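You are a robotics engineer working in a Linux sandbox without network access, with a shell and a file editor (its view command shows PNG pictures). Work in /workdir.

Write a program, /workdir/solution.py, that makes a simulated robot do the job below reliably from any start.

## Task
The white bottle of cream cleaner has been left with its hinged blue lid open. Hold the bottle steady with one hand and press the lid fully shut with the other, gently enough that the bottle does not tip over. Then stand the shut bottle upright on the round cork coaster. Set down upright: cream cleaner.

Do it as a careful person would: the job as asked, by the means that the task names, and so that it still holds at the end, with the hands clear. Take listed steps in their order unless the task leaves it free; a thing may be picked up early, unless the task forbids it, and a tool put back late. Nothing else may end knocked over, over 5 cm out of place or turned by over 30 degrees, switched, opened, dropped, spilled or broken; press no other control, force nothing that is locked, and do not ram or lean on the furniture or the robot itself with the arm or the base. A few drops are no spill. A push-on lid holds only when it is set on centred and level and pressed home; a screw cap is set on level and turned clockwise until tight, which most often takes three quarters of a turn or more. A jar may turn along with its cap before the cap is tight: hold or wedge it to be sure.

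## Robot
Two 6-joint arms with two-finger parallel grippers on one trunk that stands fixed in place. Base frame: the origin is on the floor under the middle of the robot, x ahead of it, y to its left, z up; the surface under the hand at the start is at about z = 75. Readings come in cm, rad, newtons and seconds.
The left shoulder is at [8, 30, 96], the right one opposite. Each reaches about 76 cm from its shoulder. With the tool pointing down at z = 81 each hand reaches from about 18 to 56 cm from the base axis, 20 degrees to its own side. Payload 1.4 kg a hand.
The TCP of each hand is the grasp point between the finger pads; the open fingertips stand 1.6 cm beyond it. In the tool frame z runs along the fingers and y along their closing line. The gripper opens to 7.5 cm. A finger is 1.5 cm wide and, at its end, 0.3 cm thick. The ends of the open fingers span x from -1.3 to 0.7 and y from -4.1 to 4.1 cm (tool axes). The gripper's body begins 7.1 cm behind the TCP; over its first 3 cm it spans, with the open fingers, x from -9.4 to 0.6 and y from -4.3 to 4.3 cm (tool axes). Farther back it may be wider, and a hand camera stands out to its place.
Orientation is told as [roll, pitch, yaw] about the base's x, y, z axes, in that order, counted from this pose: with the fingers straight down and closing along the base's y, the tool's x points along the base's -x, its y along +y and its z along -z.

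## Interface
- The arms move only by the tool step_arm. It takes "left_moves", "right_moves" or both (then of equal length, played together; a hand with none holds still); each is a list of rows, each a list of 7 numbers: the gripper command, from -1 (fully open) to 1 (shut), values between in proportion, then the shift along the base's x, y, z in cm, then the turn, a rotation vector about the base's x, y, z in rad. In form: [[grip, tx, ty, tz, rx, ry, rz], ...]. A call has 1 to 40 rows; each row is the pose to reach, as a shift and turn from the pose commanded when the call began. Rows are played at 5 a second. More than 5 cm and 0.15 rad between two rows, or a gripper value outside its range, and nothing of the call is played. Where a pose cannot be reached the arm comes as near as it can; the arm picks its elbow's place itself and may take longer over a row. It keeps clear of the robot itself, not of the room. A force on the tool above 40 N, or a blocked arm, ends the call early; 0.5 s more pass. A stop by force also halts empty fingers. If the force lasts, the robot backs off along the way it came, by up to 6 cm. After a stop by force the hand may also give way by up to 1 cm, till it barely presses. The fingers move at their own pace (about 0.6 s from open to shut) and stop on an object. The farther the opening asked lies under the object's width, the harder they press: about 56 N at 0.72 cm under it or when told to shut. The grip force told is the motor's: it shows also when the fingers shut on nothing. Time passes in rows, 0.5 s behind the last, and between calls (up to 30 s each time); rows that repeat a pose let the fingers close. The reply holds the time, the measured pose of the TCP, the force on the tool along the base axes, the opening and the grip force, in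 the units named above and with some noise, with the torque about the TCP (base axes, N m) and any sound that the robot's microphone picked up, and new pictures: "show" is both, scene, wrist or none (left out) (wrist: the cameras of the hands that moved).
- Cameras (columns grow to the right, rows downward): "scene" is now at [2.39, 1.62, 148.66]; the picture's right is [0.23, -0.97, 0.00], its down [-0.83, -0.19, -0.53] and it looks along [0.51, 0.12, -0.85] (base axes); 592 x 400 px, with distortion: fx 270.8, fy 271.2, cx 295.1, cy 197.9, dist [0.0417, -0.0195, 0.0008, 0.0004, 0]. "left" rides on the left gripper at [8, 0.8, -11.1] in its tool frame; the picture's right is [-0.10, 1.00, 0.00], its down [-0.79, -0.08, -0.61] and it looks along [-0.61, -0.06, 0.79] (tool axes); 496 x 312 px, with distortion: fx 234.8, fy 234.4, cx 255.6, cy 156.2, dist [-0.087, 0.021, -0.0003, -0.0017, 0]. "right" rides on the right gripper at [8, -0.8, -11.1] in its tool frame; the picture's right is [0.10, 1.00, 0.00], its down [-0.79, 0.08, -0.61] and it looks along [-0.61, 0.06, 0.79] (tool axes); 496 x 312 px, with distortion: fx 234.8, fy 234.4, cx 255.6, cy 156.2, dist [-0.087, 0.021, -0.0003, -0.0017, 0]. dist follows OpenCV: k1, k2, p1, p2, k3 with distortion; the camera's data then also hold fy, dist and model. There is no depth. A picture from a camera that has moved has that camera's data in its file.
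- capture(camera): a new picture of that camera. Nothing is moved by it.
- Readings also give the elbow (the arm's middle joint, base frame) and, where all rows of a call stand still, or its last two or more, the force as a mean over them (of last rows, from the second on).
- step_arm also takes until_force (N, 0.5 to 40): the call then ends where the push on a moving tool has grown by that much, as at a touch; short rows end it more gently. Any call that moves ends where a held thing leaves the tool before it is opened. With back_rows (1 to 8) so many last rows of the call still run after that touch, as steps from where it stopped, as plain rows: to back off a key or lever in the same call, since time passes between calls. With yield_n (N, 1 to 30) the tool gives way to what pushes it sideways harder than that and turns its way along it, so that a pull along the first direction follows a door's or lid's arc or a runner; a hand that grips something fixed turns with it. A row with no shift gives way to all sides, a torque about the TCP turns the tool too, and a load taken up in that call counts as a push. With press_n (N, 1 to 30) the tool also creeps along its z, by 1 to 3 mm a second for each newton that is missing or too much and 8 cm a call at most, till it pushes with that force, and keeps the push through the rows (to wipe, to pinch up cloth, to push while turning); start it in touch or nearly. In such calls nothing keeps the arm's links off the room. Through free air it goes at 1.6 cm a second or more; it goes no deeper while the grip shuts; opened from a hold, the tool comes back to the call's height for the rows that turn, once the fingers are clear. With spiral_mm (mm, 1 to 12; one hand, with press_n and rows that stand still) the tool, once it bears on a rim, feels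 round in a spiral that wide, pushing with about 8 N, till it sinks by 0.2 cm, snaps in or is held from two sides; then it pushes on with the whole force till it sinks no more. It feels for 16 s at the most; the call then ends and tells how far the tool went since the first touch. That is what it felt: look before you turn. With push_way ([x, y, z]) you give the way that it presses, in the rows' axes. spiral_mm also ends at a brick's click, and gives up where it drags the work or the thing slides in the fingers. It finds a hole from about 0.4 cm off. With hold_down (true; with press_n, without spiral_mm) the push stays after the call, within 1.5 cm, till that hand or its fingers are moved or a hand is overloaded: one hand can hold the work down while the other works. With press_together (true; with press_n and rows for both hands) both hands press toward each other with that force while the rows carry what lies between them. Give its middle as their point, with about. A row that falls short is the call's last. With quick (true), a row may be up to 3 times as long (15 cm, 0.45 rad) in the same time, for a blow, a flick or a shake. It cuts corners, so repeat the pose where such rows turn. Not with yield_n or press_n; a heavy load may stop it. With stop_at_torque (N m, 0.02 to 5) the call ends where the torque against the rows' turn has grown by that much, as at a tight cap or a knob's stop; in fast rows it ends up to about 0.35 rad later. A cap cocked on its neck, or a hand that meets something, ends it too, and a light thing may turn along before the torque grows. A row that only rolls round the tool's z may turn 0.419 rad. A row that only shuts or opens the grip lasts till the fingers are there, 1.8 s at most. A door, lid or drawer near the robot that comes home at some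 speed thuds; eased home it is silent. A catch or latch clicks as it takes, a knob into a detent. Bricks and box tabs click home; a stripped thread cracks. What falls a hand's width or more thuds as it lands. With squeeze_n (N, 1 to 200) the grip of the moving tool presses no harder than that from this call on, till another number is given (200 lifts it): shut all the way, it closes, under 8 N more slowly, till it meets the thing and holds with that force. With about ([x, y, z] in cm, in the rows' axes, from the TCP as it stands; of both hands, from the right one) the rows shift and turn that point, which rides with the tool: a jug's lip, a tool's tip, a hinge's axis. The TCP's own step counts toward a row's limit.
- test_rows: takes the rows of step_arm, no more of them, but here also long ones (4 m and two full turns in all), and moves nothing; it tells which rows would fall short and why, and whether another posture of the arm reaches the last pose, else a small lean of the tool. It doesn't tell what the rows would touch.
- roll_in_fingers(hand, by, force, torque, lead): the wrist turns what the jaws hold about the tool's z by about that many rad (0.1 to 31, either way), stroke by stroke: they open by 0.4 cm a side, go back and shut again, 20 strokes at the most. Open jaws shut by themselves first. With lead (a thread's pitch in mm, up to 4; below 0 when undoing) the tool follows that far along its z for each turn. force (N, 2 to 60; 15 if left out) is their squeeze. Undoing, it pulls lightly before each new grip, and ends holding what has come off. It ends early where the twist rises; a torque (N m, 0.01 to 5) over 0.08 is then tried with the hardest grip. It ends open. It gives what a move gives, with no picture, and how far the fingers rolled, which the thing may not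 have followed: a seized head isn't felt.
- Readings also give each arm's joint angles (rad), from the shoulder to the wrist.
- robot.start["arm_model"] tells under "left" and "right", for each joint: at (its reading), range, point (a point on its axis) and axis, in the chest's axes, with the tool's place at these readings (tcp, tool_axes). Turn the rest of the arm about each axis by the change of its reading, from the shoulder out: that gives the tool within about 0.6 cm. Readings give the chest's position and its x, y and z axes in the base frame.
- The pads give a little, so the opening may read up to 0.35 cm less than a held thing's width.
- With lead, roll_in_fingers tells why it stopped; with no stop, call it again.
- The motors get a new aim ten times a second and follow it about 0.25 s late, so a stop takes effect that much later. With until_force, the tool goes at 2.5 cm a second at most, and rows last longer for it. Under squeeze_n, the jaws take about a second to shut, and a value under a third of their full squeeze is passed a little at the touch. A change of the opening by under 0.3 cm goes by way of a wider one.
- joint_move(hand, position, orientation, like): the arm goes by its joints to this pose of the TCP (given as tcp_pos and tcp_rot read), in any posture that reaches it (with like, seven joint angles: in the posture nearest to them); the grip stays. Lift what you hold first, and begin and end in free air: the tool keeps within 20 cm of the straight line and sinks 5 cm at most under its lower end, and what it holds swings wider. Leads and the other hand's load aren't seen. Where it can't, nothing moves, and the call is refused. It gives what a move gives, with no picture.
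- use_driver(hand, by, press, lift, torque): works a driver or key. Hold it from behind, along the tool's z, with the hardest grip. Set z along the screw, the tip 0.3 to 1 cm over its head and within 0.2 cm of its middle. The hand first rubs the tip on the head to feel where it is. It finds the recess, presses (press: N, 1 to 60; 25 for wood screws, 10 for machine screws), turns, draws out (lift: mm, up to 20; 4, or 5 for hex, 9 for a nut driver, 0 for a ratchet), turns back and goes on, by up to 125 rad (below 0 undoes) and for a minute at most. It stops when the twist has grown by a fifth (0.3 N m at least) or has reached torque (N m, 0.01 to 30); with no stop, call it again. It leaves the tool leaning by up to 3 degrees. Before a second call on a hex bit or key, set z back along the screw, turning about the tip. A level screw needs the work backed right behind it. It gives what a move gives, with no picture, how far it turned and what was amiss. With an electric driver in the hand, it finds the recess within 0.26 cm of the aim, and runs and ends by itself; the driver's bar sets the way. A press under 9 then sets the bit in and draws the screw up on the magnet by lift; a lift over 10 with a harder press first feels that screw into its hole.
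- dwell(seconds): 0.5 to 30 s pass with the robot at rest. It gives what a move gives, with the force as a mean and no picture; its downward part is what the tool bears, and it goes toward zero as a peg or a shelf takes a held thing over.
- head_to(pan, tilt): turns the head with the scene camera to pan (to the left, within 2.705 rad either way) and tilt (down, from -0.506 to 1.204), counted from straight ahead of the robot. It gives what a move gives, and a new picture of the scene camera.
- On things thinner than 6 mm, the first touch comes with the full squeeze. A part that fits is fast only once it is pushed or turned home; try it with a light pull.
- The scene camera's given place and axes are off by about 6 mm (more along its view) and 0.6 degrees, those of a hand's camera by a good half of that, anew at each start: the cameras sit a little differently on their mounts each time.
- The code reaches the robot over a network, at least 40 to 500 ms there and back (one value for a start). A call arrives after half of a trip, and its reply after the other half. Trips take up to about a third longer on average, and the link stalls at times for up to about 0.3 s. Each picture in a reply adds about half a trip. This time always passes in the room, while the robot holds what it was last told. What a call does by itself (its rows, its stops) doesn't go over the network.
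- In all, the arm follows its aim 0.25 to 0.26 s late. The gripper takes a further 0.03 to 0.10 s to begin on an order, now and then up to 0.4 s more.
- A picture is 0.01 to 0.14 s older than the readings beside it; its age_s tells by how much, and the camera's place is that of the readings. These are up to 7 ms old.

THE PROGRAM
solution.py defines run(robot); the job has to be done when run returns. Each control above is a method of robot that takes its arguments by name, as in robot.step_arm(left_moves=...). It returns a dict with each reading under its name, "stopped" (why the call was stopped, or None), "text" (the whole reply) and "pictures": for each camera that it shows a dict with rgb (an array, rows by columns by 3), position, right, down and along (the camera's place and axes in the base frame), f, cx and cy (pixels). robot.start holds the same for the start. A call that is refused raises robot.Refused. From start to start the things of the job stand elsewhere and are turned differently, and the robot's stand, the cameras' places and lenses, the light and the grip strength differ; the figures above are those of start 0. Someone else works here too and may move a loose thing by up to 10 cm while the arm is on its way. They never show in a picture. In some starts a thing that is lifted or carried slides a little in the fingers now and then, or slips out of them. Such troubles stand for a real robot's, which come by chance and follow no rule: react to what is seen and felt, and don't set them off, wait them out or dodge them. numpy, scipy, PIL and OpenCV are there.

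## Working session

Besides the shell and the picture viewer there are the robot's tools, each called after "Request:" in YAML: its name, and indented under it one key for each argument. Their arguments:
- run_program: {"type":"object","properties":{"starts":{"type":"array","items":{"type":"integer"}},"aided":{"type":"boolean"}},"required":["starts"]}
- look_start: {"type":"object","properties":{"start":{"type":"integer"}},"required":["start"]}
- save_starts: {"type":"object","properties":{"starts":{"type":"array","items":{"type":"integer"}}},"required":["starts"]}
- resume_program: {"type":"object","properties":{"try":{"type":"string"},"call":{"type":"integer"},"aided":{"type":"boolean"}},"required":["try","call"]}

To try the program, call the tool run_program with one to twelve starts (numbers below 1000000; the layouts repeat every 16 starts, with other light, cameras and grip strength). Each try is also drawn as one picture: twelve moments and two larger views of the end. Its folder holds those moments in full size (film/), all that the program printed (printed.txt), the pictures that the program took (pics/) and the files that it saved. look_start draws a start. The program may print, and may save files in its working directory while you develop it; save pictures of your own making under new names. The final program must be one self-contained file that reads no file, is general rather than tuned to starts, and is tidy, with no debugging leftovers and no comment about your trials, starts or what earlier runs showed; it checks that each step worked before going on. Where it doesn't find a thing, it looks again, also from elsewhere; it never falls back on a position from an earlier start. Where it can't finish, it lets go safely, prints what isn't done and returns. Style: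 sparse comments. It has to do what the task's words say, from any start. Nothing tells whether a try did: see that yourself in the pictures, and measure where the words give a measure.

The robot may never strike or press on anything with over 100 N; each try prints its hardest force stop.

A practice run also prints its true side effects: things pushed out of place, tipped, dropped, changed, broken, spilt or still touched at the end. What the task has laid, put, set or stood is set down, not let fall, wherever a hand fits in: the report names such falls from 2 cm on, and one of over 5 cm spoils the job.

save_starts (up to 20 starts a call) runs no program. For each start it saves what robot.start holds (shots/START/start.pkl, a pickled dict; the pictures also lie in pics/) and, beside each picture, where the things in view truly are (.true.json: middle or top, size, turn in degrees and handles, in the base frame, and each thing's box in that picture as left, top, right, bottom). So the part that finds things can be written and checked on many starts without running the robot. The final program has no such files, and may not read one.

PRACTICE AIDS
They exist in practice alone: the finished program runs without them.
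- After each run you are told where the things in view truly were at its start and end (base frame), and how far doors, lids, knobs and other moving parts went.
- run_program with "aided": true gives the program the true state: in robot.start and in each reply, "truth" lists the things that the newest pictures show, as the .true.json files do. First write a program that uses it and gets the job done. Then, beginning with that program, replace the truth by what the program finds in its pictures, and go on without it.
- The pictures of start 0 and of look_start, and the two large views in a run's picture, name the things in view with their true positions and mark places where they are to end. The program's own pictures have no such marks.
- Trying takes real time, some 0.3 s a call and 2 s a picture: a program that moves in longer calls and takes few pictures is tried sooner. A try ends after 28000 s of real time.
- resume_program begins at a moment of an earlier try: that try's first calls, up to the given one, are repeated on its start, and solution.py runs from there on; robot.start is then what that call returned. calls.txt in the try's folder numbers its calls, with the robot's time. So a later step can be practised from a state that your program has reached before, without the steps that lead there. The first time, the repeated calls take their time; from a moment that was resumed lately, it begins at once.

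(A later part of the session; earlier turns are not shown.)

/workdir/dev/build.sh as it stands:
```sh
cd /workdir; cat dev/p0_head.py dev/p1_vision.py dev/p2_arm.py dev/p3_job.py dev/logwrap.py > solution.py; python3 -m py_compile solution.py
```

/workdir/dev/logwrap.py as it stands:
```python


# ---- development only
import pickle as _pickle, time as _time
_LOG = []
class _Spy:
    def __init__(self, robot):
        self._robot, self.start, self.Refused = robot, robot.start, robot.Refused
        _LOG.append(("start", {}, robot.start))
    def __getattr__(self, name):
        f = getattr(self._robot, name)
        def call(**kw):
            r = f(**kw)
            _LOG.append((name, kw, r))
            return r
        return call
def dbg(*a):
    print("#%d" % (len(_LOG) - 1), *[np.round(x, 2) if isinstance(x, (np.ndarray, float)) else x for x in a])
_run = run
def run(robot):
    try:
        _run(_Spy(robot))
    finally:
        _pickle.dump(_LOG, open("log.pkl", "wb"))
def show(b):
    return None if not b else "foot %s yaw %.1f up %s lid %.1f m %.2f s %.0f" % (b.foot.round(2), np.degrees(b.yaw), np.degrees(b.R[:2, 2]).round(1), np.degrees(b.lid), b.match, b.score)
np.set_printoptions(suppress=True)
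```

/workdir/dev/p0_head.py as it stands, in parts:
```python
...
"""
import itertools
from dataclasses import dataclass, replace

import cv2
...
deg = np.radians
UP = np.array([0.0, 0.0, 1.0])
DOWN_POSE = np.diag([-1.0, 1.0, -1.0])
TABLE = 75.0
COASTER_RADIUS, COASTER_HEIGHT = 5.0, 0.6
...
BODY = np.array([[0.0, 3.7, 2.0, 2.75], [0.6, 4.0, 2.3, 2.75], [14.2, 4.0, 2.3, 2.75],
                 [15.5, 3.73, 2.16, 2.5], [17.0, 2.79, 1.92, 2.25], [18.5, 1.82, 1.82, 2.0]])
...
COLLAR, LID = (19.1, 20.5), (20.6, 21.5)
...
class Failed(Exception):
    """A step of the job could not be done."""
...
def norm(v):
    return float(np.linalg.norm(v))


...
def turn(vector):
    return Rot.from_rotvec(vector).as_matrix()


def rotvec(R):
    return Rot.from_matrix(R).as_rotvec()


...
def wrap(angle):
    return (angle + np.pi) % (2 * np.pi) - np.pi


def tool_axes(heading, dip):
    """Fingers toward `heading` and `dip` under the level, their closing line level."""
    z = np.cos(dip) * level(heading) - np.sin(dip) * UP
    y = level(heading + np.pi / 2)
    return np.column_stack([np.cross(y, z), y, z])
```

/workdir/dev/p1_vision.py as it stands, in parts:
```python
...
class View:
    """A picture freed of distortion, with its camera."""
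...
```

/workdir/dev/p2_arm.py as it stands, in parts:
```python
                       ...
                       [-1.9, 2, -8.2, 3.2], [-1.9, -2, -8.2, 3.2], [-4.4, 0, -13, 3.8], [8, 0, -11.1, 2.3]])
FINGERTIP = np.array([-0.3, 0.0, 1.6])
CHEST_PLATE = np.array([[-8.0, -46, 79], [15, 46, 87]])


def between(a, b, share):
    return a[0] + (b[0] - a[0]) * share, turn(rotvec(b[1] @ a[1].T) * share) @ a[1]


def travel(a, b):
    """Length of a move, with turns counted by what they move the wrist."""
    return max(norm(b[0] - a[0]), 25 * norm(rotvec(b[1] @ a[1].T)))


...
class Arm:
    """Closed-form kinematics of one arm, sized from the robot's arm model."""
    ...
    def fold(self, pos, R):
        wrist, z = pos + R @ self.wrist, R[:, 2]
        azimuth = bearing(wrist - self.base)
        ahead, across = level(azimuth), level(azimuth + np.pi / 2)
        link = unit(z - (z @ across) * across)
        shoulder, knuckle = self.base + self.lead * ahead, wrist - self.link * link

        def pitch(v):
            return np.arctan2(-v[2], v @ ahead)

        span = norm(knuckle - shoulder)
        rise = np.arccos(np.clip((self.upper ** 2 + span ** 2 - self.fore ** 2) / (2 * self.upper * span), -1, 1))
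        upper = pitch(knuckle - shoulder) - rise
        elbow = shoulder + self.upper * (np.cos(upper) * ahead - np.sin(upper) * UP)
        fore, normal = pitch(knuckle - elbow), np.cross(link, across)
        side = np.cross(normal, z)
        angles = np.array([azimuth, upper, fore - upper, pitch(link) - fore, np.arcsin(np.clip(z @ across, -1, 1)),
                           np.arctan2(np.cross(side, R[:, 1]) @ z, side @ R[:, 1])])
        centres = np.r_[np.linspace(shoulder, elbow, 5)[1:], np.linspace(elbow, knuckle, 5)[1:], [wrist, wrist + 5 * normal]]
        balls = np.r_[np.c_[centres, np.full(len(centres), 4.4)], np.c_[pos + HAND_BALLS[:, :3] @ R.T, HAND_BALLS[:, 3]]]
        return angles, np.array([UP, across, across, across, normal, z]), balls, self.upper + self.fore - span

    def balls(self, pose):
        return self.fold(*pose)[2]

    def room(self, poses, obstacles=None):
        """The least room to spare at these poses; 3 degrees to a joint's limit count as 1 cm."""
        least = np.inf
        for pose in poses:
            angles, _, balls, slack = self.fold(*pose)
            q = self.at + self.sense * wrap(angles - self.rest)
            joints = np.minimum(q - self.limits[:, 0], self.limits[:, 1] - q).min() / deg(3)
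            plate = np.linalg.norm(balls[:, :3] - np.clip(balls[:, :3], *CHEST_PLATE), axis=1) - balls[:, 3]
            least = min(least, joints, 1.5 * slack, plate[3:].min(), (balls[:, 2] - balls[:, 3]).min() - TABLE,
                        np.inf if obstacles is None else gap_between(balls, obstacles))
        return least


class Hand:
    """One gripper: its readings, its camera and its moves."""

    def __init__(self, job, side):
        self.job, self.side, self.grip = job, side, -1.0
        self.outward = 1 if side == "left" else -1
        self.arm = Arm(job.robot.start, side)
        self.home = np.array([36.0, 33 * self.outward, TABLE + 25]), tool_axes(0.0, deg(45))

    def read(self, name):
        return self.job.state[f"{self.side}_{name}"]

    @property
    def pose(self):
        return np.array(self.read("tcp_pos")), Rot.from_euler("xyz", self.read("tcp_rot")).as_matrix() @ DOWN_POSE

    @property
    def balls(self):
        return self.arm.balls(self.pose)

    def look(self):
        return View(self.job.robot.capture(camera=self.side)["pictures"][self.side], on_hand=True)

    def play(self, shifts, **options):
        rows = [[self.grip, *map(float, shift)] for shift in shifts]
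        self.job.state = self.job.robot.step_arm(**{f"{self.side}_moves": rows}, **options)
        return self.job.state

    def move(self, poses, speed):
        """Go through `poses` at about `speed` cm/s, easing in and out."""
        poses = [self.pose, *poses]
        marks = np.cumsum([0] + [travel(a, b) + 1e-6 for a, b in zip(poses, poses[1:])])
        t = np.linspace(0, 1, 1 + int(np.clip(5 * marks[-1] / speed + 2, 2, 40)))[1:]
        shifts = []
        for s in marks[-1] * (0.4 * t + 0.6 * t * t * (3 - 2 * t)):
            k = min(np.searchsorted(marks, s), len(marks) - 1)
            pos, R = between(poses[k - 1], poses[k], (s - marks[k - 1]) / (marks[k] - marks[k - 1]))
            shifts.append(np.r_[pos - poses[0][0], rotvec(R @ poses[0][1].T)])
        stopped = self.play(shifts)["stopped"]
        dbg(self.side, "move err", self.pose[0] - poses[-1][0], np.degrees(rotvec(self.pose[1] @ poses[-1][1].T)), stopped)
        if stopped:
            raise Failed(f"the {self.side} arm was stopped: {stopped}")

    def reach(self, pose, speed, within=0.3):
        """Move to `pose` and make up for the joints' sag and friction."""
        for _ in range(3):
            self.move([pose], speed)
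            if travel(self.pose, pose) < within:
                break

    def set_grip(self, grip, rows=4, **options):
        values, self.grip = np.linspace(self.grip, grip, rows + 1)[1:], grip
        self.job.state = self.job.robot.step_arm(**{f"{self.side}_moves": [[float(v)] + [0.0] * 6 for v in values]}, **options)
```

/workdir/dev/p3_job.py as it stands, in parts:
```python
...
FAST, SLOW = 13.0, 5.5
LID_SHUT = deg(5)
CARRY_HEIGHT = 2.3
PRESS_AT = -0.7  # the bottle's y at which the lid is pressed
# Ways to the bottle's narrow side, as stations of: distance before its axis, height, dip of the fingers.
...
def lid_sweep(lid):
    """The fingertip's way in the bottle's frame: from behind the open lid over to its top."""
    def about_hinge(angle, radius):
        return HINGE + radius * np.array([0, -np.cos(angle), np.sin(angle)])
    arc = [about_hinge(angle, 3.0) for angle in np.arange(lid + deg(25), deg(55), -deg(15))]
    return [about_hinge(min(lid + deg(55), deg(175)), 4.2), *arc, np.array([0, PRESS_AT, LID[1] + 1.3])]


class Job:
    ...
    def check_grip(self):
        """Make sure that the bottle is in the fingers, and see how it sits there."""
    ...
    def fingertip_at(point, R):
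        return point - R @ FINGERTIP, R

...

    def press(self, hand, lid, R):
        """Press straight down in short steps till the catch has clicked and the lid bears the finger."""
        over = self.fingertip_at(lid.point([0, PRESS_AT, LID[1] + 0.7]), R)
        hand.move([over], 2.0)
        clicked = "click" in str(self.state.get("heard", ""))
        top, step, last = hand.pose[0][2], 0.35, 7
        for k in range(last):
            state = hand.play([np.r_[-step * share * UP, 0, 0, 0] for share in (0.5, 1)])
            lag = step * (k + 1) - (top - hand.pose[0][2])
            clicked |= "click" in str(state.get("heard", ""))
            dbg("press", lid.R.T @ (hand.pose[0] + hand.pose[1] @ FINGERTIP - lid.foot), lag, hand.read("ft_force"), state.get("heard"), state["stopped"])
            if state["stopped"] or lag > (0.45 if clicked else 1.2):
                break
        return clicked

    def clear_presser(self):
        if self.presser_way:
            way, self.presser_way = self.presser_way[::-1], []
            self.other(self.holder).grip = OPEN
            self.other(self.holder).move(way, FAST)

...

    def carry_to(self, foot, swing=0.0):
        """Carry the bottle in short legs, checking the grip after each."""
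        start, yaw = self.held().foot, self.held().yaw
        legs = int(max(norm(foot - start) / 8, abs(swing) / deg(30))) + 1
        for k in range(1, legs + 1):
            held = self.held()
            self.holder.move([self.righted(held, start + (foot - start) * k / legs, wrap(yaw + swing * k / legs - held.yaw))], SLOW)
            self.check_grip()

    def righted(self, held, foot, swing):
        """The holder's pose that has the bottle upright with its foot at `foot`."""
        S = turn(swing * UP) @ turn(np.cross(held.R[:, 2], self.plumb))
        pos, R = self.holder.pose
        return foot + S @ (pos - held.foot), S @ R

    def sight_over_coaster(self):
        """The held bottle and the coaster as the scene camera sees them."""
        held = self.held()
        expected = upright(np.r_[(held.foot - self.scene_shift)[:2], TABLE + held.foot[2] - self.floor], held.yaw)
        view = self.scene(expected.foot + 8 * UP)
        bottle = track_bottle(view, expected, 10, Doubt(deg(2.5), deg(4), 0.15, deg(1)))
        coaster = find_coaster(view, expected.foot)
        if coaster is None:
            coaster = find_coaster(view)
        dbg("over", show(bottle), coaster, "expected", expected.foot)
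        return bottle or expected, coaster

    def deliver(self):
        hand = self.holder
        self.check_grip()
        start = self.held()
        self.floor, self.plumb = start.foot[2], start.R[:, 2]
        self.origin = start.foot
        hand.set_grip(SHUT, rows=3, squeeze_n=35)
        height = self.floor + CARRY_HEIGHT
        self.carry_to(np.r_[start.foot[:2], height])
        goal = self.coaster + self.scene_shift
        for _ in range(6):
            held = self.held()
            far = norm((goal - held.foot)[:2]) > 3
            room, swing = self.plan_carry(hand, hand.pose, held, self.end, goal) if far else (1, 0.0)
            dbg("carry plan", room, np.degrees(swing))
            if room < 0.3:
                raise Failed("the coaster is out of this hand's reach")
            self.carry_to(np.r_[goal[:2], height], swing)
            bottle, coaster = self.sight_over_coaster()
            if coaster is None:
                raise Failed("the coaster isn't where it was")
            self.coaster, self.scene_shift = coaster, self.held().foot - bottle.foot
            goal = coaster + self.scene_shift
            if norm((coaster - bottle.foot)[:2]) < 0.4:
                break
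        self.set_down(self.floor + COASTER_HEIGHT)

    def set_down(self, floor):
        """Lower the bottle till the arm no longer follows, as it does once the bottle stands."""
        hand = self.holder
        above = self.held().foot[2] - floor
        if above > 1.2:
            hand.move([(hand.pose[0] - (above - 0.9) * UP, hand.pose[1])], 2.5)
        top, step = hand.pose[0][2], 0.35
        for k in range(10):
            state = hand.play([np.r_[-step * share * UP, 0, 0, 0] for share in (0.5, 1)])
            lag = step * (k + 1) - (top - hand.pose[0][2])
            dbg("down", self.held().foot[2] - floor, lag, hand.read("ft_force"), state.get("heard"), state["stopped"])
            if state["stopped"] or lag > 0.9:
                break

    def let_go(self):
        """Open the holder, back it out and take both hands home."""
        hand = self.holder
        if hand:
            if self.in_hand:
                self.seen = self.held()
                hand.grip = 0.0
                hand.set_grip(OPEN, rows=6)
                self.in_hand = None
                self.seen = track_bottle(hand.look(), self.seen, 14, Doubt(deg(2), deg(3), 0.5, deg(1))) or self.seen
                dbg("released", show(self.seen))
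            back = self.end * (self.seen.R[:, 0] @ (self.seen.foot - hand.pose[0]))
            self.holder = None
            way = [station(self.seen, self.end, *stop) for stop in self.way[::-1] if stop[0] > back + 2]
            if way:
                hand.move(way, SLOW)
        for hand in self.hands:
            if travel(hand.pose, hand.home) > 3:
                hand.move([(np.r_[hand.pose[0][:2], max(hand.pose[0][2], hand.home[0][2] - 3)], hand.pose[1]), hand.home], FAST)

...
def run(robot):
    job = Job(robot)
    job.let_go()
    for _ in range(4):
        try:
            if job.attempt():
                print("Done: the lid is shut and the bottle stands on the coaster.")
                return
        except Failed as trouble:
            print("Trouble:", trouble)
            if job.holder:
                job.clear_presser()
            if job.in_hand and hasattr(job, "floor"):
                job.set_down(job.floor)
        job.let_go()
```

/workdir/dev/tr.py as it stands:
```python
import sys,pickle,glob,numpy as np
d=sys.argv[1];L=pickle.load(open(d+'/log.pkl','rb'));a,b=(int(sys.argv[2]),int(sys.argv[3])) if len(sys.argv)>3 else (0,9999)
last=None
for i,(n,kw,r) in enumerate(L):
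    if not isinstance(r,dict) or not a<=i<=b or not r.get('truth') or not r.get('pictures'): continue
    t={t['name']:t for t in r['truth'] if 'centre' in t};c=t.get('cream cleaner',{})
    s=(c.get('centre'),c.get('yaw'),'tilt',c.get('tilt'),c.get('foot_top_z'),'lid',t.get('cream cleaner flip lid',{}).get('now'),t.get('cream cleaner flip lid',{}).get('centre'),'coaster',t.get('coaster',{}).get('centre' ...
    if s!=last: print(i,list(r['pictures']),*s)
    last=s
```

```bash
cd /workdir; python3 - <<'E'
import re
s=open('dev/p2_arm.py').read()
s=s.replace("FINGERTIP = np.array([-0.3, 0.0, 1.6])\n","FINGERTIP = np.array([0.2, 0.0, 1.6])\n")
s=s.replace("CHEST_PLATE = np.array([[-8.0, -46, 79], [15, 46, 87]])\n","""CHEST_PLATE = np.array([[-8.0, -46, 79], [15, 46, 87]])
STIFFNESS = np.array([80, 80, 80, 10, 10, 10]) * 100.0  # of the joints, N cm/rad
FRICTION = np.array([0.004, 0.009, 0.009, 0.005, 0.006, 0.004])  # how far each joint trails its command
Posture = namedtuple("Posture", "angles axes points balls slack")
""")
s=s.replace("""        return angles, np.array([UP, across, across, across, normal, z]), balls, self.upper + self.fore - span

    def balls(self, pose):
        return self.fold(*pose)[2]
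""","""        return Posture(angles, np.array([UP, across, across, across, normal, z]),
                       np.array([self.base, shoulder, elbow, knuckle, wrist, wrist]), balls, self.upper + self.fore - span)

    def balls(self, pose):
        return self.fold(*pose).balls

    def turns(self, a, b):
        return wrap(self.fold(*b).angles - self.fold(*a).angles)

    def sag(self, pose):
        \"\"\"How far each joint must lead to bear one newton at the TCP.\"\"\"
        posture = self.fold(*pose)
        return np.cross(posture.axes, pose[0] - posture.points)[:, 2] / STIFFNESS

    def bent(self, pose, turns):
        posture, (pos, R) = self.fold(*pose), pose
        for point, axis, angle in zip(posture.points[::-1], posture.axes[::-1], turns[::-1]):
            S = turn(axis * angle)
            pos, R = point + S @ (pos - point), S @ R
        return pos, R
""")
s=s.replace("angles, _, balls, slack = self.fold(*pose)","angles, _, _, balls, slack = self.fold(*pose)")
i=s.index("class Hand:")
s=s[:i]+'''class Hand:
    """One gripper: its readings, its camera and its moves."""

    def __init__(self, job, side):
        self.job, self.side, self.grip = job, side, -1.0
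        self.outward = 1 if side == "left" else -1
        self.arm = Arm(job.robot.start, side)
        self.home = np.array([36.0, 33 * self.outward, TABLE + 25]), tool_axes(0.0, deg(45))
        self.load, self.drag = 0.0, np.zeros(6)
        self.aim = self.pose

    def read(self, name):
        return self.job.state[f"{self.side}_{name}"]

    @property
    def pose(self):
        return np.array(self.read("tcp_pos")), Rot.from_euler("xyz", self.read("tcp_rot")).as_matrix() @ DOWN_POSE

    @property
    def balls(self):
        return self.arm.balls(self.pose)

    def look(self):
        return View(self.job.robot.capture(camera=self.side)["pictures"][self.side], on_hand=True)

    def command(self, pose):
        """What to command so that the soft joints come to rest at `pose`."""
        return self.arm.bent(pose, self.drag + self.load * self.arm.sag(pose))

    def strain(self):
        """The upward force that the hand exerts, from how far its joints trail."""
        sag = self.arm.sag(self.pose)
        return float((self.arm.turns(self.pose, self.aim) - self.drag) @ sag / (sag @ sag))

    def play(self, aims):
        rows = [[self.grip, *map(float, np.r_[pos - self.aim[0], rotvec(R @ self.aim[1].T)])] for pos, R in aims]
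        self.job.state = self.job.robot.step_arm(**{f"{self.side}_moves": rows})
        self.aim = aims[-1]
        if self.job.state["stopped"]:
            self.aim = self.command(self.pose)
            raise Failed(f"the {self.side} arm was stopped: {self.job.state['stopped']}")

    def move(self, poses, speed, load=None, touching=False):
        """Go through `poses` at about `speed` cm/s, while the weight borne changes to `load`."""
        poses, loads = [self.pose, *poses], (self.load, self.load if load is None else load)
        marks = np.cumsum([0] + [travel(a, b) + 1e-6 for a, b in zip(poses, poses[1:])])
        rows = 5 * marks[-1] / speed + abs(loads[1] - loads[0]) + 2
        t = np.linspace(0, 1, 1 + int(min(rows, 40)))[1:]
        aims, last = [], poses[0]
        for share in 0.4 * t + 0.6 * t * t * (3 - 2 * t):
            k = min(np.searchsorted(marks, share * marks[-1]), len(marks) - 1)
            pose = between(poses[k - 1], poses[k], (share * marks[-1] - marks[k - 1]) / (marks[k] - marks[k - 1]))
            self.drag = np.clip(self.drag + 2 * self.arm.turns(last, pose), -FRICTION, FRICTION)
            self.load, last = np.interp(share, (0, 1), loads), pose
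            aims.append(self.command(pose))
        self.play(aims)
        dbg(self.side, "move err", self.pose[0] - poses[-1][0], np.degrees(rotvec(self.pose[1] @ poses[-1][1].T)), "load", float(self.load), self.strain(), self.job.state.get("heard"))
        if not touching:
            self.aim = self.command(self.pose)

    def set_grip(self, grip, rows=4, **options):
        values, self.grip = np.linspace(self.grip, grip, rows + 1)[1:], grip
        self.job.state = self.job.robot.step_arm(**{f"{self.side}_moves": [[float(v)] + [0.0] * 6 for v in values]}, **options)

'''
open('dev/p2_arm.py','w').write(s)
s=open('dev/p0_head.py').read()
s=s.replace("import itertools\n","import itertools\nfrom collections import namedtuple\n")
open('dev/p0_head.py','w').write(s)

s=open('dev/p3_job.py').read()
s=s.replace("CARRY_HEIGHT = 2.3\n","CARRY_HEIGHT = 2.0\nWEIGHT = 6.0  # of a full bottle; it is weighed once it is lifted\n")
s=s.replace("arc = [about_hinge(angle, 3.0)","arc = [about_hinge(angle, 2.9)")
a=s.index("    def press(self, hand, lid, R):"); b=s.index("    def clear_presser")
s=s[:a]+'''    def press(self, hand, lid, R):
        """Press straight down in short steps till the catch has clicked and the lid bears the finger."""
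        hand.move([self.fingertip_at(lid.point([0, PRESS_AT, LID[1] + 0.9]), R)], 2.0, touching=True)
        clicked, trailing = False, hand.pose[0][2] - hand.aim[0][2]
        for _ in range(12):
            clicked |= "click" in str(self.state.get("heard"))
            lag = hand.pose[0][2] - hand.aim[0][2] - trailing
            dbg("press", lid.R.T @ (hand.pose[0] + hand.pose[1] @ FINGERTIP - lid.foot), lag, hand.read("ft_force"), self.state.get("heard"))
            if lag > (0.6 if clicked else 2.0):
                break
            hand.play([(hand.aim[0] - depth * UP, hand.aim[1]) for depth in (0.2, 0.4)])
        return clicked

'''+s[b:]
a=s.index("    def carry_to("); b=s.index("    def sight_over_coaster")
s=s[:a]+'''    def righted(self, foot, swing=0.0):
        """The holder's pose that has the bottle upright with its foot at `foot`."""
        held, (pos, R) = self.held(), self.holder.pose
        S = turn(swing * UP) @ turn(np.cross(held.R[:, 2], self.plumb))
        return foot + S @ (pos - held.foot), S @ R

    def clearance(self):
        """Height of the held bottle's lowest edge over the table."""
        held = self.held()
        return held.foot[2] - self.floor - BODY[0, 1] * norm(held.R[:, 2] - self.plumb)

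    def lift(self):
        """Take up the bottle's weight and raise it till it is clear of table and coaster."""
        hand = self.holder
        foot = np.r_[self.held().foot[:2], self.floor + CARRY_HEIGHT]
        if not hand.load:
            hand.move([hand.pose], SLOW, load=0.8 * WEIGHT, touching=True)
        for _ in range(4):
            hand.move([self.righted(foot)], 2.5, load=max(hand.load, WEIGHT), touching=True)
            hand.load = hand.strain()
            hand.aim = hand.command(hand.pose)
            self.check_grip()
            dbg("lift", self.clearance(), hand.load)
            if abs(self.clearance() - CARRY_HEIGHT) < 0.65:
                return
        raise Failed("the bottle doesn't come off the table")

    def carry_to(self, foot, swing=0.0):
        """Carry the bottle in short legs, checking the grip and the height after each."""
        start, yaw = self.held().foot, self.held().yaw
        legs = int(max(norm(foot - start) / 7, abs(swing) / deg(30))) + 1
        for k in range(1, legs + 1):
            if self.clearance() < COASTER_HEIGHT + 0.6:
                self.lift()
            stop = np.r_[(start + (foot - start) * k / legs)[:2], self.floor + CARRY_HEIGHT]
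            self.holder.move([self.righted(stop, wrap(yaw + swing * k / legs - self.held().yaw))], SLOW)
            self.check_grip()

'''+s[b:]
s=s.replace("""        height = self.floor + CARRY_HEIGHT
        self.carry_to(np.r_[start.foot[:2], height])
""","""        self.lift()
""").replace("self.carry_to(np.r_[goal[:2], height], swing)","self.carry_to(goal, swing)")
a=s.index("    def set_down("); b=s.index("    def let_go")
s=s[:a]+'''    def set_down(self, foot):
        """Lower the bottle to `foot` and hand its weight over to what it stands on."""
        hand = self.holder
        hand.move([self.righted(foot + 0.5 * UP)], 2.0)
        for _ in range(3):
            pose = self.righted(foot)
            hand.move([pose], 1.5, load=0.0, touching=True)
            foot = np.r_[foot[:2], self.held().foot[2]]
            dbg("down", show(self.held()), self.floor, hand.strain())
            if hand.strain() < 1.0:
                break

'''+s[b:]
s=s.replace("self.set_down(self.floor + COASTER_HEIGHT)","self.set_down(np.r_[goal[:2], self.floor + COASTER_HEIGHT])")
s=s.replace("job.set_down(job.floor)","job.set_down(np.r_[job.held().foot[:2], job.floor])")
open('dev/p3_job.py','w').write(s)
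E
sed -i 's/for _ in range(4):\n        try/for _ in range(2):\n        try/' dev/p3_job.py; sh dev/build.sh
```

```text
(no output)
```

Request:
run_program:
  starts: [0]
  aided: true

```text
start 0: the program ran to its end; ended at 137 s after 79 calls; force stops 0; side effects: none; picture: runs/006_start0/film.png
truly, at the start (base frame, cm): cream cleaner middle [46.9, 0.9, 85.3], turned 167.0 degrees; cream cleaner flip lid middle [46.4, -1.1, 97.7], turned to 80.0 degrees (shut 0.0, open 150.0); coaster top [42.9, 16.1, 75.6], turned 68.0 degrees; coaster middle [42.9, 16.1, 75.3], turned 68.0 degrees; mug middle [56.5, -30.0, 79.7], turned -125.0 degrees; sundries drawer middle [44.7, -35.2, 63.8], slid to 0.0 (shut 0.0, open 31.0); cutlery drawer middle [44.7, 23.5, 63.8], slid to 0.0 (shut 0.0, open 31.0); tea bag middle [57.5, -46.5, 76.1]; saucer middle [57.5, -46.5, 76.0], turned -90.0 degrees; sugar bowl lid middle [57.0, -63.5, 82.6], turned -90.0 degrees; sugar bowl middle [57.0, -63.5, 78.2], turned -90.0 degrees; white tray middle [72.6, 47.9, 75.8], turned -87.0 degrees; face cloth middle [72.4, 49.3, 76.4], its own corners [[58.9, 44.6, 77.3], [59.1, 53.7, 77.3], [85.3, 53.6, 77.0], [85.0, 44.4, 76.7]], 36% lying open; kettle lid middle [79.1, 19.7, 92.5], turned -13.0 degrees; kettle base middle [78.9, 19.8, 76.1], turned -13.0 degrees; steel kettle middle [81.6, 19.2, 85.2], turned -13.0 degrees
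truly, at the end (base frame, cm): cream cleaner middle [42.1, 15.5, 85.8], turned 147.0 degrees; cream cleaner flip lid middle [42.1, 15.5, 96.6], turned to -0.0 degrees (shut 0.0, open 150.0); mug middle [56.5, -30.0, 79.7], turned -125.0 degrees; coaster middle [43.0, 16.1, 75.3], turned 68.0 degrees; tea bag middle [57.5, -46.5, 76.1]; saucer middle [57.5, -46.5, 76.0], turned -90.0 degrees; sundries drawer middle [44.7, -35.2, 63.8], slid to 0.0 (shut 0.0, open 31.0); cutlery drawer middle [44.7, 23.5, 63.8], slid to 0.0 (shut 0.0, open 31.0); sugar bowl lid middle [57.0, -63.5, 82.6], turned -90.0 degrees; sugar bowl middle [57.0, -63.5, 78.2], turned -90.0 degrees
truly, parts that move: cream cleaner flip lid turns from 0 (shut) to 150 (open) degrees: 80 at the start, -0 to 80 on the way, -0 at the end; sundries drawer slides from 0 (shut) to 310 (open) mm: 0 at the start, 0 to 0 on the way, 0 at the end; cutlery drawer slides from 0 (shut) to 310 (open) mm: 0 at the start, 0 to 0 on the way, 0 at the end; kettle switch turns from 0 (shut) to 14 (open) degrees: 0 at the start, 0 to 0 on the way, 0 at the end
rvey foot [41.36 14.44 74.86] yaw 147.1 up [0.1 0.2] lid -3.5 m 0.77 s 93 None
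#52 survey foot [41.09 15.58 74.86] yaw 147.3 up [ 0.4 -0.4] lid -2.9 m 0.83 s 102 None
#53 left move err [-0.06 -0.01 -0.12] [-0.24  0.08 -0.24] load 0.0 0.07 None
#54 right move err [ 0.08  0.15 -0.02] [0.08 0.08 0.31] load 0.0 0.08 None
#55 survey foot [41.16 14.86 74.86] yaw 147.4 up [ 0.2 -0.1] lid -2.6 m 0.78 s 100 None
#56 survey foot [41.35 14.45 74.84] yaw 147.1 up [0.2 0.2] lid -3.7 m 0.77 s 96 None
#57 survey foot [41.08 15.56 74.84] yaw 147.1 up [ 0.4 -0.4] lid -2.4 m 0.80 s 102 None
Trouble: the coaster isn't to be seen
#58 left move err [ 0.02  0.   -0.08] [0.28 0.31 0.17] load 0.0 0.19 None
#59 right move err [-0.21 -0.09 -0.26] [-0.16  0.31 -0.28] load 0.0 0.12 None
#60 survey foot [41.15 14.86 74.86] yaw 147.4 up [ 0.3 -0.1] lid -2.1 m 0.80 s 98 None
#61 survey foot [41.36 14.45 74.83] yaw 147.1 up [0.2 0.2] lid -2.3 m 0.79 s 94 None
#62 survey foot [41.09 15.58 74.84] yaw 147.4 up [ 0.4 -0.4] lid -2.7 m 0.82 s 102 None
#63 left move err [0.13 0.02 0.27] [-0.28 -0.09 -0.17] load 0.0 0.17 None
#64 right move err [0.16 0.04 0.2 ] [ 0.28 -0.32  0.06] load 0.0 -0.25 None
#65 survey foot [41.17 14.85 74.88] yaw 147.3 up [ 0.2 -0.1] lid -3.1 m 0.79 s 100 None
#66 survey foot [41.38 14.45 74.83] yaw 147.0 up [0.2 0.2] lid -2.5 m 0.78 s 96 None
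#67 survey foot [41.07 15.56 74.85] yaw 147.2 up [ 0.4 -0.4] lid -2.1 m 0.81 s 103 None
Trouble: the coaster isn't to be seen
#68 left move err [-0.15  0.04 -0.31] [-0.    0.19  0.  ] load 0.0 -0.13 None
#69 right move err [-0.17  0.07 -0.14] [-0.2   0.31  0.2 ] load 0.0 0.29 None
#70 survey foot [41.16 14.86 74.87] yaw 147.4 up [ 0.2 -0.1] lid -2.4 m 0.80 s 99 None
#71 survey foot [41.36 14.45 74.85] yaw 147.1 up [0.2 0.2] lid -3.4 m 0.79 s 96 None
#72 survey foot [41.09 15.57 74.84] yaw 147.0 up [ 0.4 -0.4] lid -2.4 m 0.81 s 103 None
#73 left move err [0.17 0.04 0.09] [ 0.08 -0.03 -0.03] load 0.0 -0.12 None
#74 right move err [ 0.15 -0.13  0.04] [ 0.2  -0.32 -0.37] load 0.0 -0.56 None
#75 survey foot [41.16 14.86 74.86] yaw 147.4 up [ 0.3 -0.1] lid -2.6 m 0.79 s 100 None
#76 survey foot [41.35 14.45 74.85] yaw 147.1 up [0.2 0.2] lid -3.7 m 0.77 s 95 None
#77 survey foot [41.08 15.57 74.86] yaw 147.2 up [ 0.4 -0.4] lid -2.9 m 0.80 s 101 None
Trouble: the coaster isn't to be seen
#78 left move err [-0.22 -0.12 -0.1 ] [0.08 0.19 0.2 ] load 0.0 0.27 None
#79 right move err [-0.09  0.09 -0.06] [-0.29  0.19  0.35] load 0.0 0.21 None
```

```bash
cd /workdir; head -75 runs/006_start0/printed.txt | cut -c1-200; python3 dev/tr.py runs/006_start0 25 52; ls runs/006_start0/pics | tail -30 | head -14
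```

```text
#1 left move err [-0.04 -0.11 -0.1 ] [ 0.2   0.31 -0.03] load 0.0 0.23 None
#2 right move err [-0.06  0.05 -0.13] [-0.    0.02  0.11] load 0.0 -0.11 None
#3 survey foot [45.5   0.12 74.81] yaw 168.3 up [0.2 0.2] lid 78.6 m 0.68 s 77 [41.25 15.18 75.6 ]
#3 plan left -1 0 5.25
#4 left move err [-0.04  0.07 -0.01] [ 0.2  -0.22  0.09] load 0.0 -0.2 None
#5 first foot [46.51 -0.23 76.09] yaw 166.8 up [-0.8  2. ] lid 80.0 m 0.82 s 78
#6 left move err [-0.06  0.28 -0.32] [ 0.16  0.41 -0.25] load 0.0 0.02 None
#7 at 8 foot [46.58  0.3  76.24] yaw 166.5 up [-0.6  1.7] lid 80.0 m 0.83 s 66 miss [ 0.13  0.23 -0.5 ] 0.31
#8 left move err [ 0.27 -0.36  0.61] [-0.84 -0.35  0.19] load 0.0 0.25 None
#9 at 0.0 foot [46.16  0.71 76.27] yaw 166.5 up [-0.8  1.5] lid 80.0 m 0.75 s 37 miss [-0.87  0.53  0.55] 1.15
#10 left move err [-0.29  0.09 -0.64] [ 0.43  0.61 -0.2 ] load 0.0 0.04 None
#11 at 0.0 foot [46.11  0.65 76.38] yaw 167.4 up [-0.8  1.3] lid 80.0 m 0.84 s 45 miss [ 0.29 -0.13 -0.75] 1.3
#12 left move err [ 0.11 -0.14  0.25] [-0.18 -0.45 -0.16] load 0.0 -0.32 None
#13 at 0.0 foot [45.99  0.51 76.37] yaw 167.1 up [-0.5  1.4] lid 80.4 m 0.80 s 45 miss [-0.18 -0.02  0.25] 0.74
#15 grip 4.53 16.4 foot [46.05  0.54 76.33] yaw 166.4 up [-0.5  1.5] lid 80.4 m 0.72 s 34 [-0.15  0.14 12.48]
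#15 press plan 2.47 90.0 48.0
#16 right move err [ 0.01 -0.12  0.26] [-0.   -0.3  -0.26] load 0.0 -0.15 None
#17 lid foot [47.13  1.17 75.34] yaw 166.3 up [-0.6  0.6] lid 79.1 m 0.76 s 49 [-0.7   8.51 25.16]
#18 grip 4.53 16.2 foot [46.06  0.52 76.35] yaw 166.3 up [-0.5  1.5] lid 80.4 m 0.72 s 34 [-0.15  0.13 12.46]
#19 right move err [ 0.01  0.15 -0.56] [-0.39  1.2   0.28] load 0.0 1.23 None
#20 lid foot [47.13  1.22 75.42] yaw 166.0 up [-0.8  0.4] lid 78.3 m 0.66 s 32 [-0.03  4.73 23.09]
#21 right move err [0.08 0.02 0.62] [ 0.81 -1.3  -0.21] load 0.0 -1.96 None
#22 lid foot [46.67  1.35 75.38] yaw 166.3 up [-0.3  0.2] lid 30.7 m 0.89 s 33 [-0.36 -0.76 23.47]
#23 right move err [-0.   -0.05 -0.2 ] [-0.17  0.09 -0.03] load 0.0 0.09 None
#23 press [-0.01 -0.65 22.19] 0.0 [0.9, 0.2, 1.4] None
#24 press [ 0.08 -0.6  21.77] -0.02 [2.1, 0.5, 2.1] click
#25 press [ 0.07 -0.62 21.76] 0.37 [5.9, 1.9, 5.5] None
#26 press [ 0.07 -0.67 21.73] 0.73 [2.7, 0.5, 6.0] None
#27 right move err [-0.04 -0.12 -0.59] [-0.68  0.91 -0.22] load 0.0 1.16 None
#28 after True foot [47.26  1.06 75.37] yaw 166.0 up [-0.8  0.3] lid 0.5 m 0.76 s 46
#29 right move err [-0.03 -0.07  0.37] [-0.57 -0.23  0.12] load 0.0 0.33 None
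#30 grip 4.53 16.7 foot [46.04  0.58 76.35] yaw 166.6 up [-0.5  1.5] lid -0.0 m 0.62 s 30 [-0.17  0.19 12.46]
#32 left move err [ 0.01 -0.01  0.19] [-0.06 -0.28  0.17] load 4.8 4.64 None
#33 left move err [-0.22  0.15 -0.87] [0.94 1.01 0.07] load 6.0 6.7 None
#34 grip 4.5 33.1 foot [45.61  0.9  77.47] yaw 166.7 up [0.5 0.5] lid -0.0 m 0.61 s 31 [-0.16  0.16 12.47]
#34 lift 1.04 6.7
#35 left move err [0.02 0.06 0.07] [0.09 0.04 0.13] load 6.7 6.89 None
#36 grip 4.5 32.8 foot [46.09  0.6  78.42] yaw 166.7 up [-0.6  1.5] lid -0.0 m 0.64 s 33 [-0.14  0.13 12.47]
#36 lift 2.07 6.89
#36 carry plan 4.18 -20.0
#37 left move err [-0.02  0.07 -0.13] [ 0.46  0.14 -0.48] load 6.89 7.04 None
#38 grip 4.5 34.0 foot [44.58  5.9  78.23] yaw 159.8 up [-0.2  1.1] lid -0.0 m 0.64 s 33 [-0.16  0.16 12.45]
#39 left move err [0.   0.03 0.29] [-0.48 -0.21  0.2 ] load 6.89 6.82 None
#40 grip 4.5 33.3 foot [43.17 10.69 78.62] yaw 153.4 up [-0.4  2. ] lid -0.0 m 0.63 s 29 [-0.15  0.15 12.47]
#41 left move err [-0.03 -0.   -0.07] [-0.2   0.32  0.33] load 6.89 6.99 None
#42 grip 4.5 33.4 foot [41.46 15.98 78.22] yaw 147.6 up [0.5 1.1] lid -0.0 m 0.64 s 29 [-0.17  0.19 12.53]
#43 over foot [41.68 14.75 75.33] yaw 147.4 up [1.8 1.4] lid -0.0 m 0.63 s 66 None expected [41.05 15.3  76.88]
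Trouble: the coaster isn't where it was
#44 left move err [0.03 0.07 0.16] [ 0.28  0.12 -0.01] load 6.89 7.75 None
#45 left move err [ 0.07 -0.11  0.37] [-0.57 -1.51 -0.4 ] load 0.0 -1.95 None
#45 down foot [41.84 15.76 76.72] yaw 147.2 up [-2.   2.1] lid -0.0 m 0.64 s 29 76.35 -1.95
#47 released foot [41.7  15.84 76.76] yaw 147.6 up [-1.8  0. ] lid -0.0 m 0.63 s 34
#48 left move err [ 0.04 -0.07  0.07] [-0.38 -0.94 -0.47] load 0.0 -0.93 None
#49 left move err [-0.01  0.04 -0.03] [-0.08  0.31  0.49] load 0.0 0.29 None
#50 survey foot [41.16 14.86 74.85] yaw 147.5 up [ 0.3 -0.1] lid -2.4 m 0.78 s 97 None
#51 survey foot [41.36 14.44 74.86] yaw 147.1 up [0.1 0.2] lid -3.5 m 0.77 s 93 None
#52 survey foot [41.09 15.58 74.86] yaw 147.3 up [ 0.4 -0.4] lid -2.9 m 0.83 s 102 None
#53 left move err [-0.06 -0.01 -0.12] [-0.24  0.08 -0.24] load 0.0 0.07 None
#54 right move err [ 0.08  0.15 -0.02] [0.08 0.08 0.31] load 0.0 0.08 None
#55 survey foot [41.16 14.86 74.86] yaw 147.4 up [ 0.2 -0.1] lid -2.6 m 0.78 s 100 None
#56 survey foot [41.35 14.45 74.84] yaw 147.1 up [0.2 0.2] lid -3.7 m 0.77 s 96 None
#57 survey foot [41.08 15.56 74.84] yaw 147.1 up [ 0.4 -0.4] lid -2.4 m 0.80 s 102 None
Trouble: the coaster isn't to be seen
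#58 left move err [ 0.02  0.   -0.08] [0.28 0.31 0.17] load 0.0 0.19 None
#59 right move err [-0.21 -0.09 -0.26] [-0.16  0.31 -0.28] load 0.0 0.12 None
#60 survey foot [41.15 14.86 74.86] yaw 147.4 up [ 0.3 -0.1] lid -2.1 m 0.80 s 98 None
#61 survey foot [41.36 14.45 74.83] yaw 147.1 up [0.2 0.2] lid -2.3 m 0.79 s 94 None
#62 survey foot [41.09 15.58 74.84] yaw 147.4 up [ 0.4 -0.4] lid -2.7 m 0.82 s 102 None
#63 left move err [0.13 0.02 0.27] [-0.28 -0.09 -0.17] load 0.0 0.17 None
#64 right move err [0.16 0.04 0.2 ] [ 0.28 -0.32  0.06] load 0.0 -0.25 None
#65 survey foot [41.17 14.85 74.88] yaw 147.3 up [ 0.2 -0.1] lid -3.1 m 0.79 s 100 None
#66 survey foot [41.38 14.45 74.83] yaw 147.0 up [0.2 0.2] lid -2.5 m 0.78 s 96 None
#67 survey foot [41.07 15.56 74.85] yaw 147.2 up [ 0.4 -0.4] lid -2.1 m 0.81 s 103 None
Trouble: the coaster isn't to be seen
#68 left move err [-0.15  0.04 -0.31] [-0.    0.19  0.  ] load 0.0 -0.13 None
28 ['right'] [46.9, 0.9, 85.3] 167.0 tilt 0 [75.0, 95.5] lid -0.0 [46.9, 1.0, 96.0] coaster [42.9, 16.1, 75.3]
30 ['left'] [46.9, 0.9, 85.3] 167.0 tilt 0 [75.0, 95.5] lid -0.0 [46.9, 0.9, 96.0] coaster [42.9, 16.1, 75.3]
34 ['left'] [46.5, 1.1, 86.1] 167.0 tilt 2 [75.7, 96.5] lid -0.0 [46.8, 1.0, 96.9] coaster [42.9, 16.1, 75.3]
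36 ['left'] [46.7, 0.9, 87.0] 167.0 tilt 1 [76.7, 97.3] lid -0.0 [46.8, 0.9, 97.8] coaster [42.9, 16.1, 75.3]
38 ['left'] [45.1, 5.9, 86.9] 160.0 tilt 1 [76.5, 97.2] lid -0.0 [45.4, 5.9, 97.6] coaster [42.9, 16.1, 75.3]
40 ['left'] [43.7, 10.8, 87.3] 154.0 tilt 2 [76.9, 97.7] lid -0.0 [43.9, 11.0, 98.1] coaster [42.9, 16.1, 75.3]
42 ['left'] [42.1, 15.7, 87.1] 148.0 tilt 2 [76.7, 97.5] lid -0.0 [42.5, 16.0, 97.8] coaster [42.9, 16.1, 75.3]
47 ['left'] [42.1, 15.5, 85.8] 147.0 tilt 0 [75.6, 96.1] lid -0.0 [42.1, 15.5, 96.6] coaster [43.0, 16.1, 75.3]
066_scene.json
066_scene.png
067_scene.json
067_scene.png
068_scene.json
068_scene.png
071_scene.json
071_scene.png
072_scene.json
072_scene.png
073_scene.json
073_scene.png
076_scene.json
076_scene.png
```

```bash
cd /workdir; cat dev/lib.py; python3 - <<'E'
import pickle,cv2,numpy as np
L=pickle.load(open('runs/006_start0/log.pkl','rb'))
ims=[]
for i in (3,43,50):
    im=L[i][2]['pictures']['scene']['rgb']
    c={3:(250,200),43:(296,200),50:(240,200)}[i]
    ims.append(cv2.resize(im[c[1]-70:c[1]+70,c[0]-60:c[0]+60],None,fx=4,fy=4,interpolation=cv2.INTER_CUBIC))
top=np.hstack(ims)
w=[cv2.resize(L[i][2]['pictures']['left']['rgb'][::-1,::-1],(480,302)) for i in (36,40,42)]
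cv2.imwrite('pics/s.png',np.vstack([top,np.hstack(w)])[...,::-1])
E
```

```text
import sys,glob,json,pickle,time
from PIL import Image,ImageDraw
exec(open('/workdir/dev/p0_head.py').read()+open('/workdir/dev/p1_vision.py').read())
def overlay(view,b,scale=3,half=(70,100),gain=1.4,text='',centre=None):
    im=cv2.resize(np.clip(view.rgb*gain,0,255).astype('u1'),None,fx=scale,fy=scale,interpolation=cv2.INTER_CUBIC)
    c=view.size/2
    if b is not None:
        p,u,n,k=outline(view,b)
        for q,kk in zip(u,k): cv2.circle(im,tuple(int(round((x+.5)*scale-.5)) for x in q),1,((255,0,0),(0,255,0),(255,255,0),(255,0,255))[kk],-1)
        c=view.project(b.point([0,0,17 if view.on_hand else 12]))
        if view.on_hand: c[1]=np.clip(c[1],half[1],view.size[1]-half[1])
    if centre is not None: c=np.array(centre)
    im=Image.fromarray(im).crop(tuple((np.r_[c-half,c+half]*scale).astype(int)))
    if view.on_hand: im=im.rotate(180)
    ImageDraw.Draw(im).text((2,2),text,fill=(255,255,0))
    return im
def tile(ims,cols,out='/workdir/pics/s.png'):
    w=max(i.width for i in ims);h=max(i.height for i in ims)
    W=Image.new('RGB',(cols*w,-(-len(ims)//cols)*h))
    for j,i in enumerate(ims):W.paste(i,(j%cols*w,j//cols*h))
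    W.save(out)
def show(b):
    return None if b is None else "foot %s yaw %.1f up %s lid %.1f m %.2f s %.0f" % (b.foot.round(2), np.degrees(b.yaw), np.degrees(b.R[:2, 2]).round(1), np.degrees(b.lid), b.match, b.score)
```

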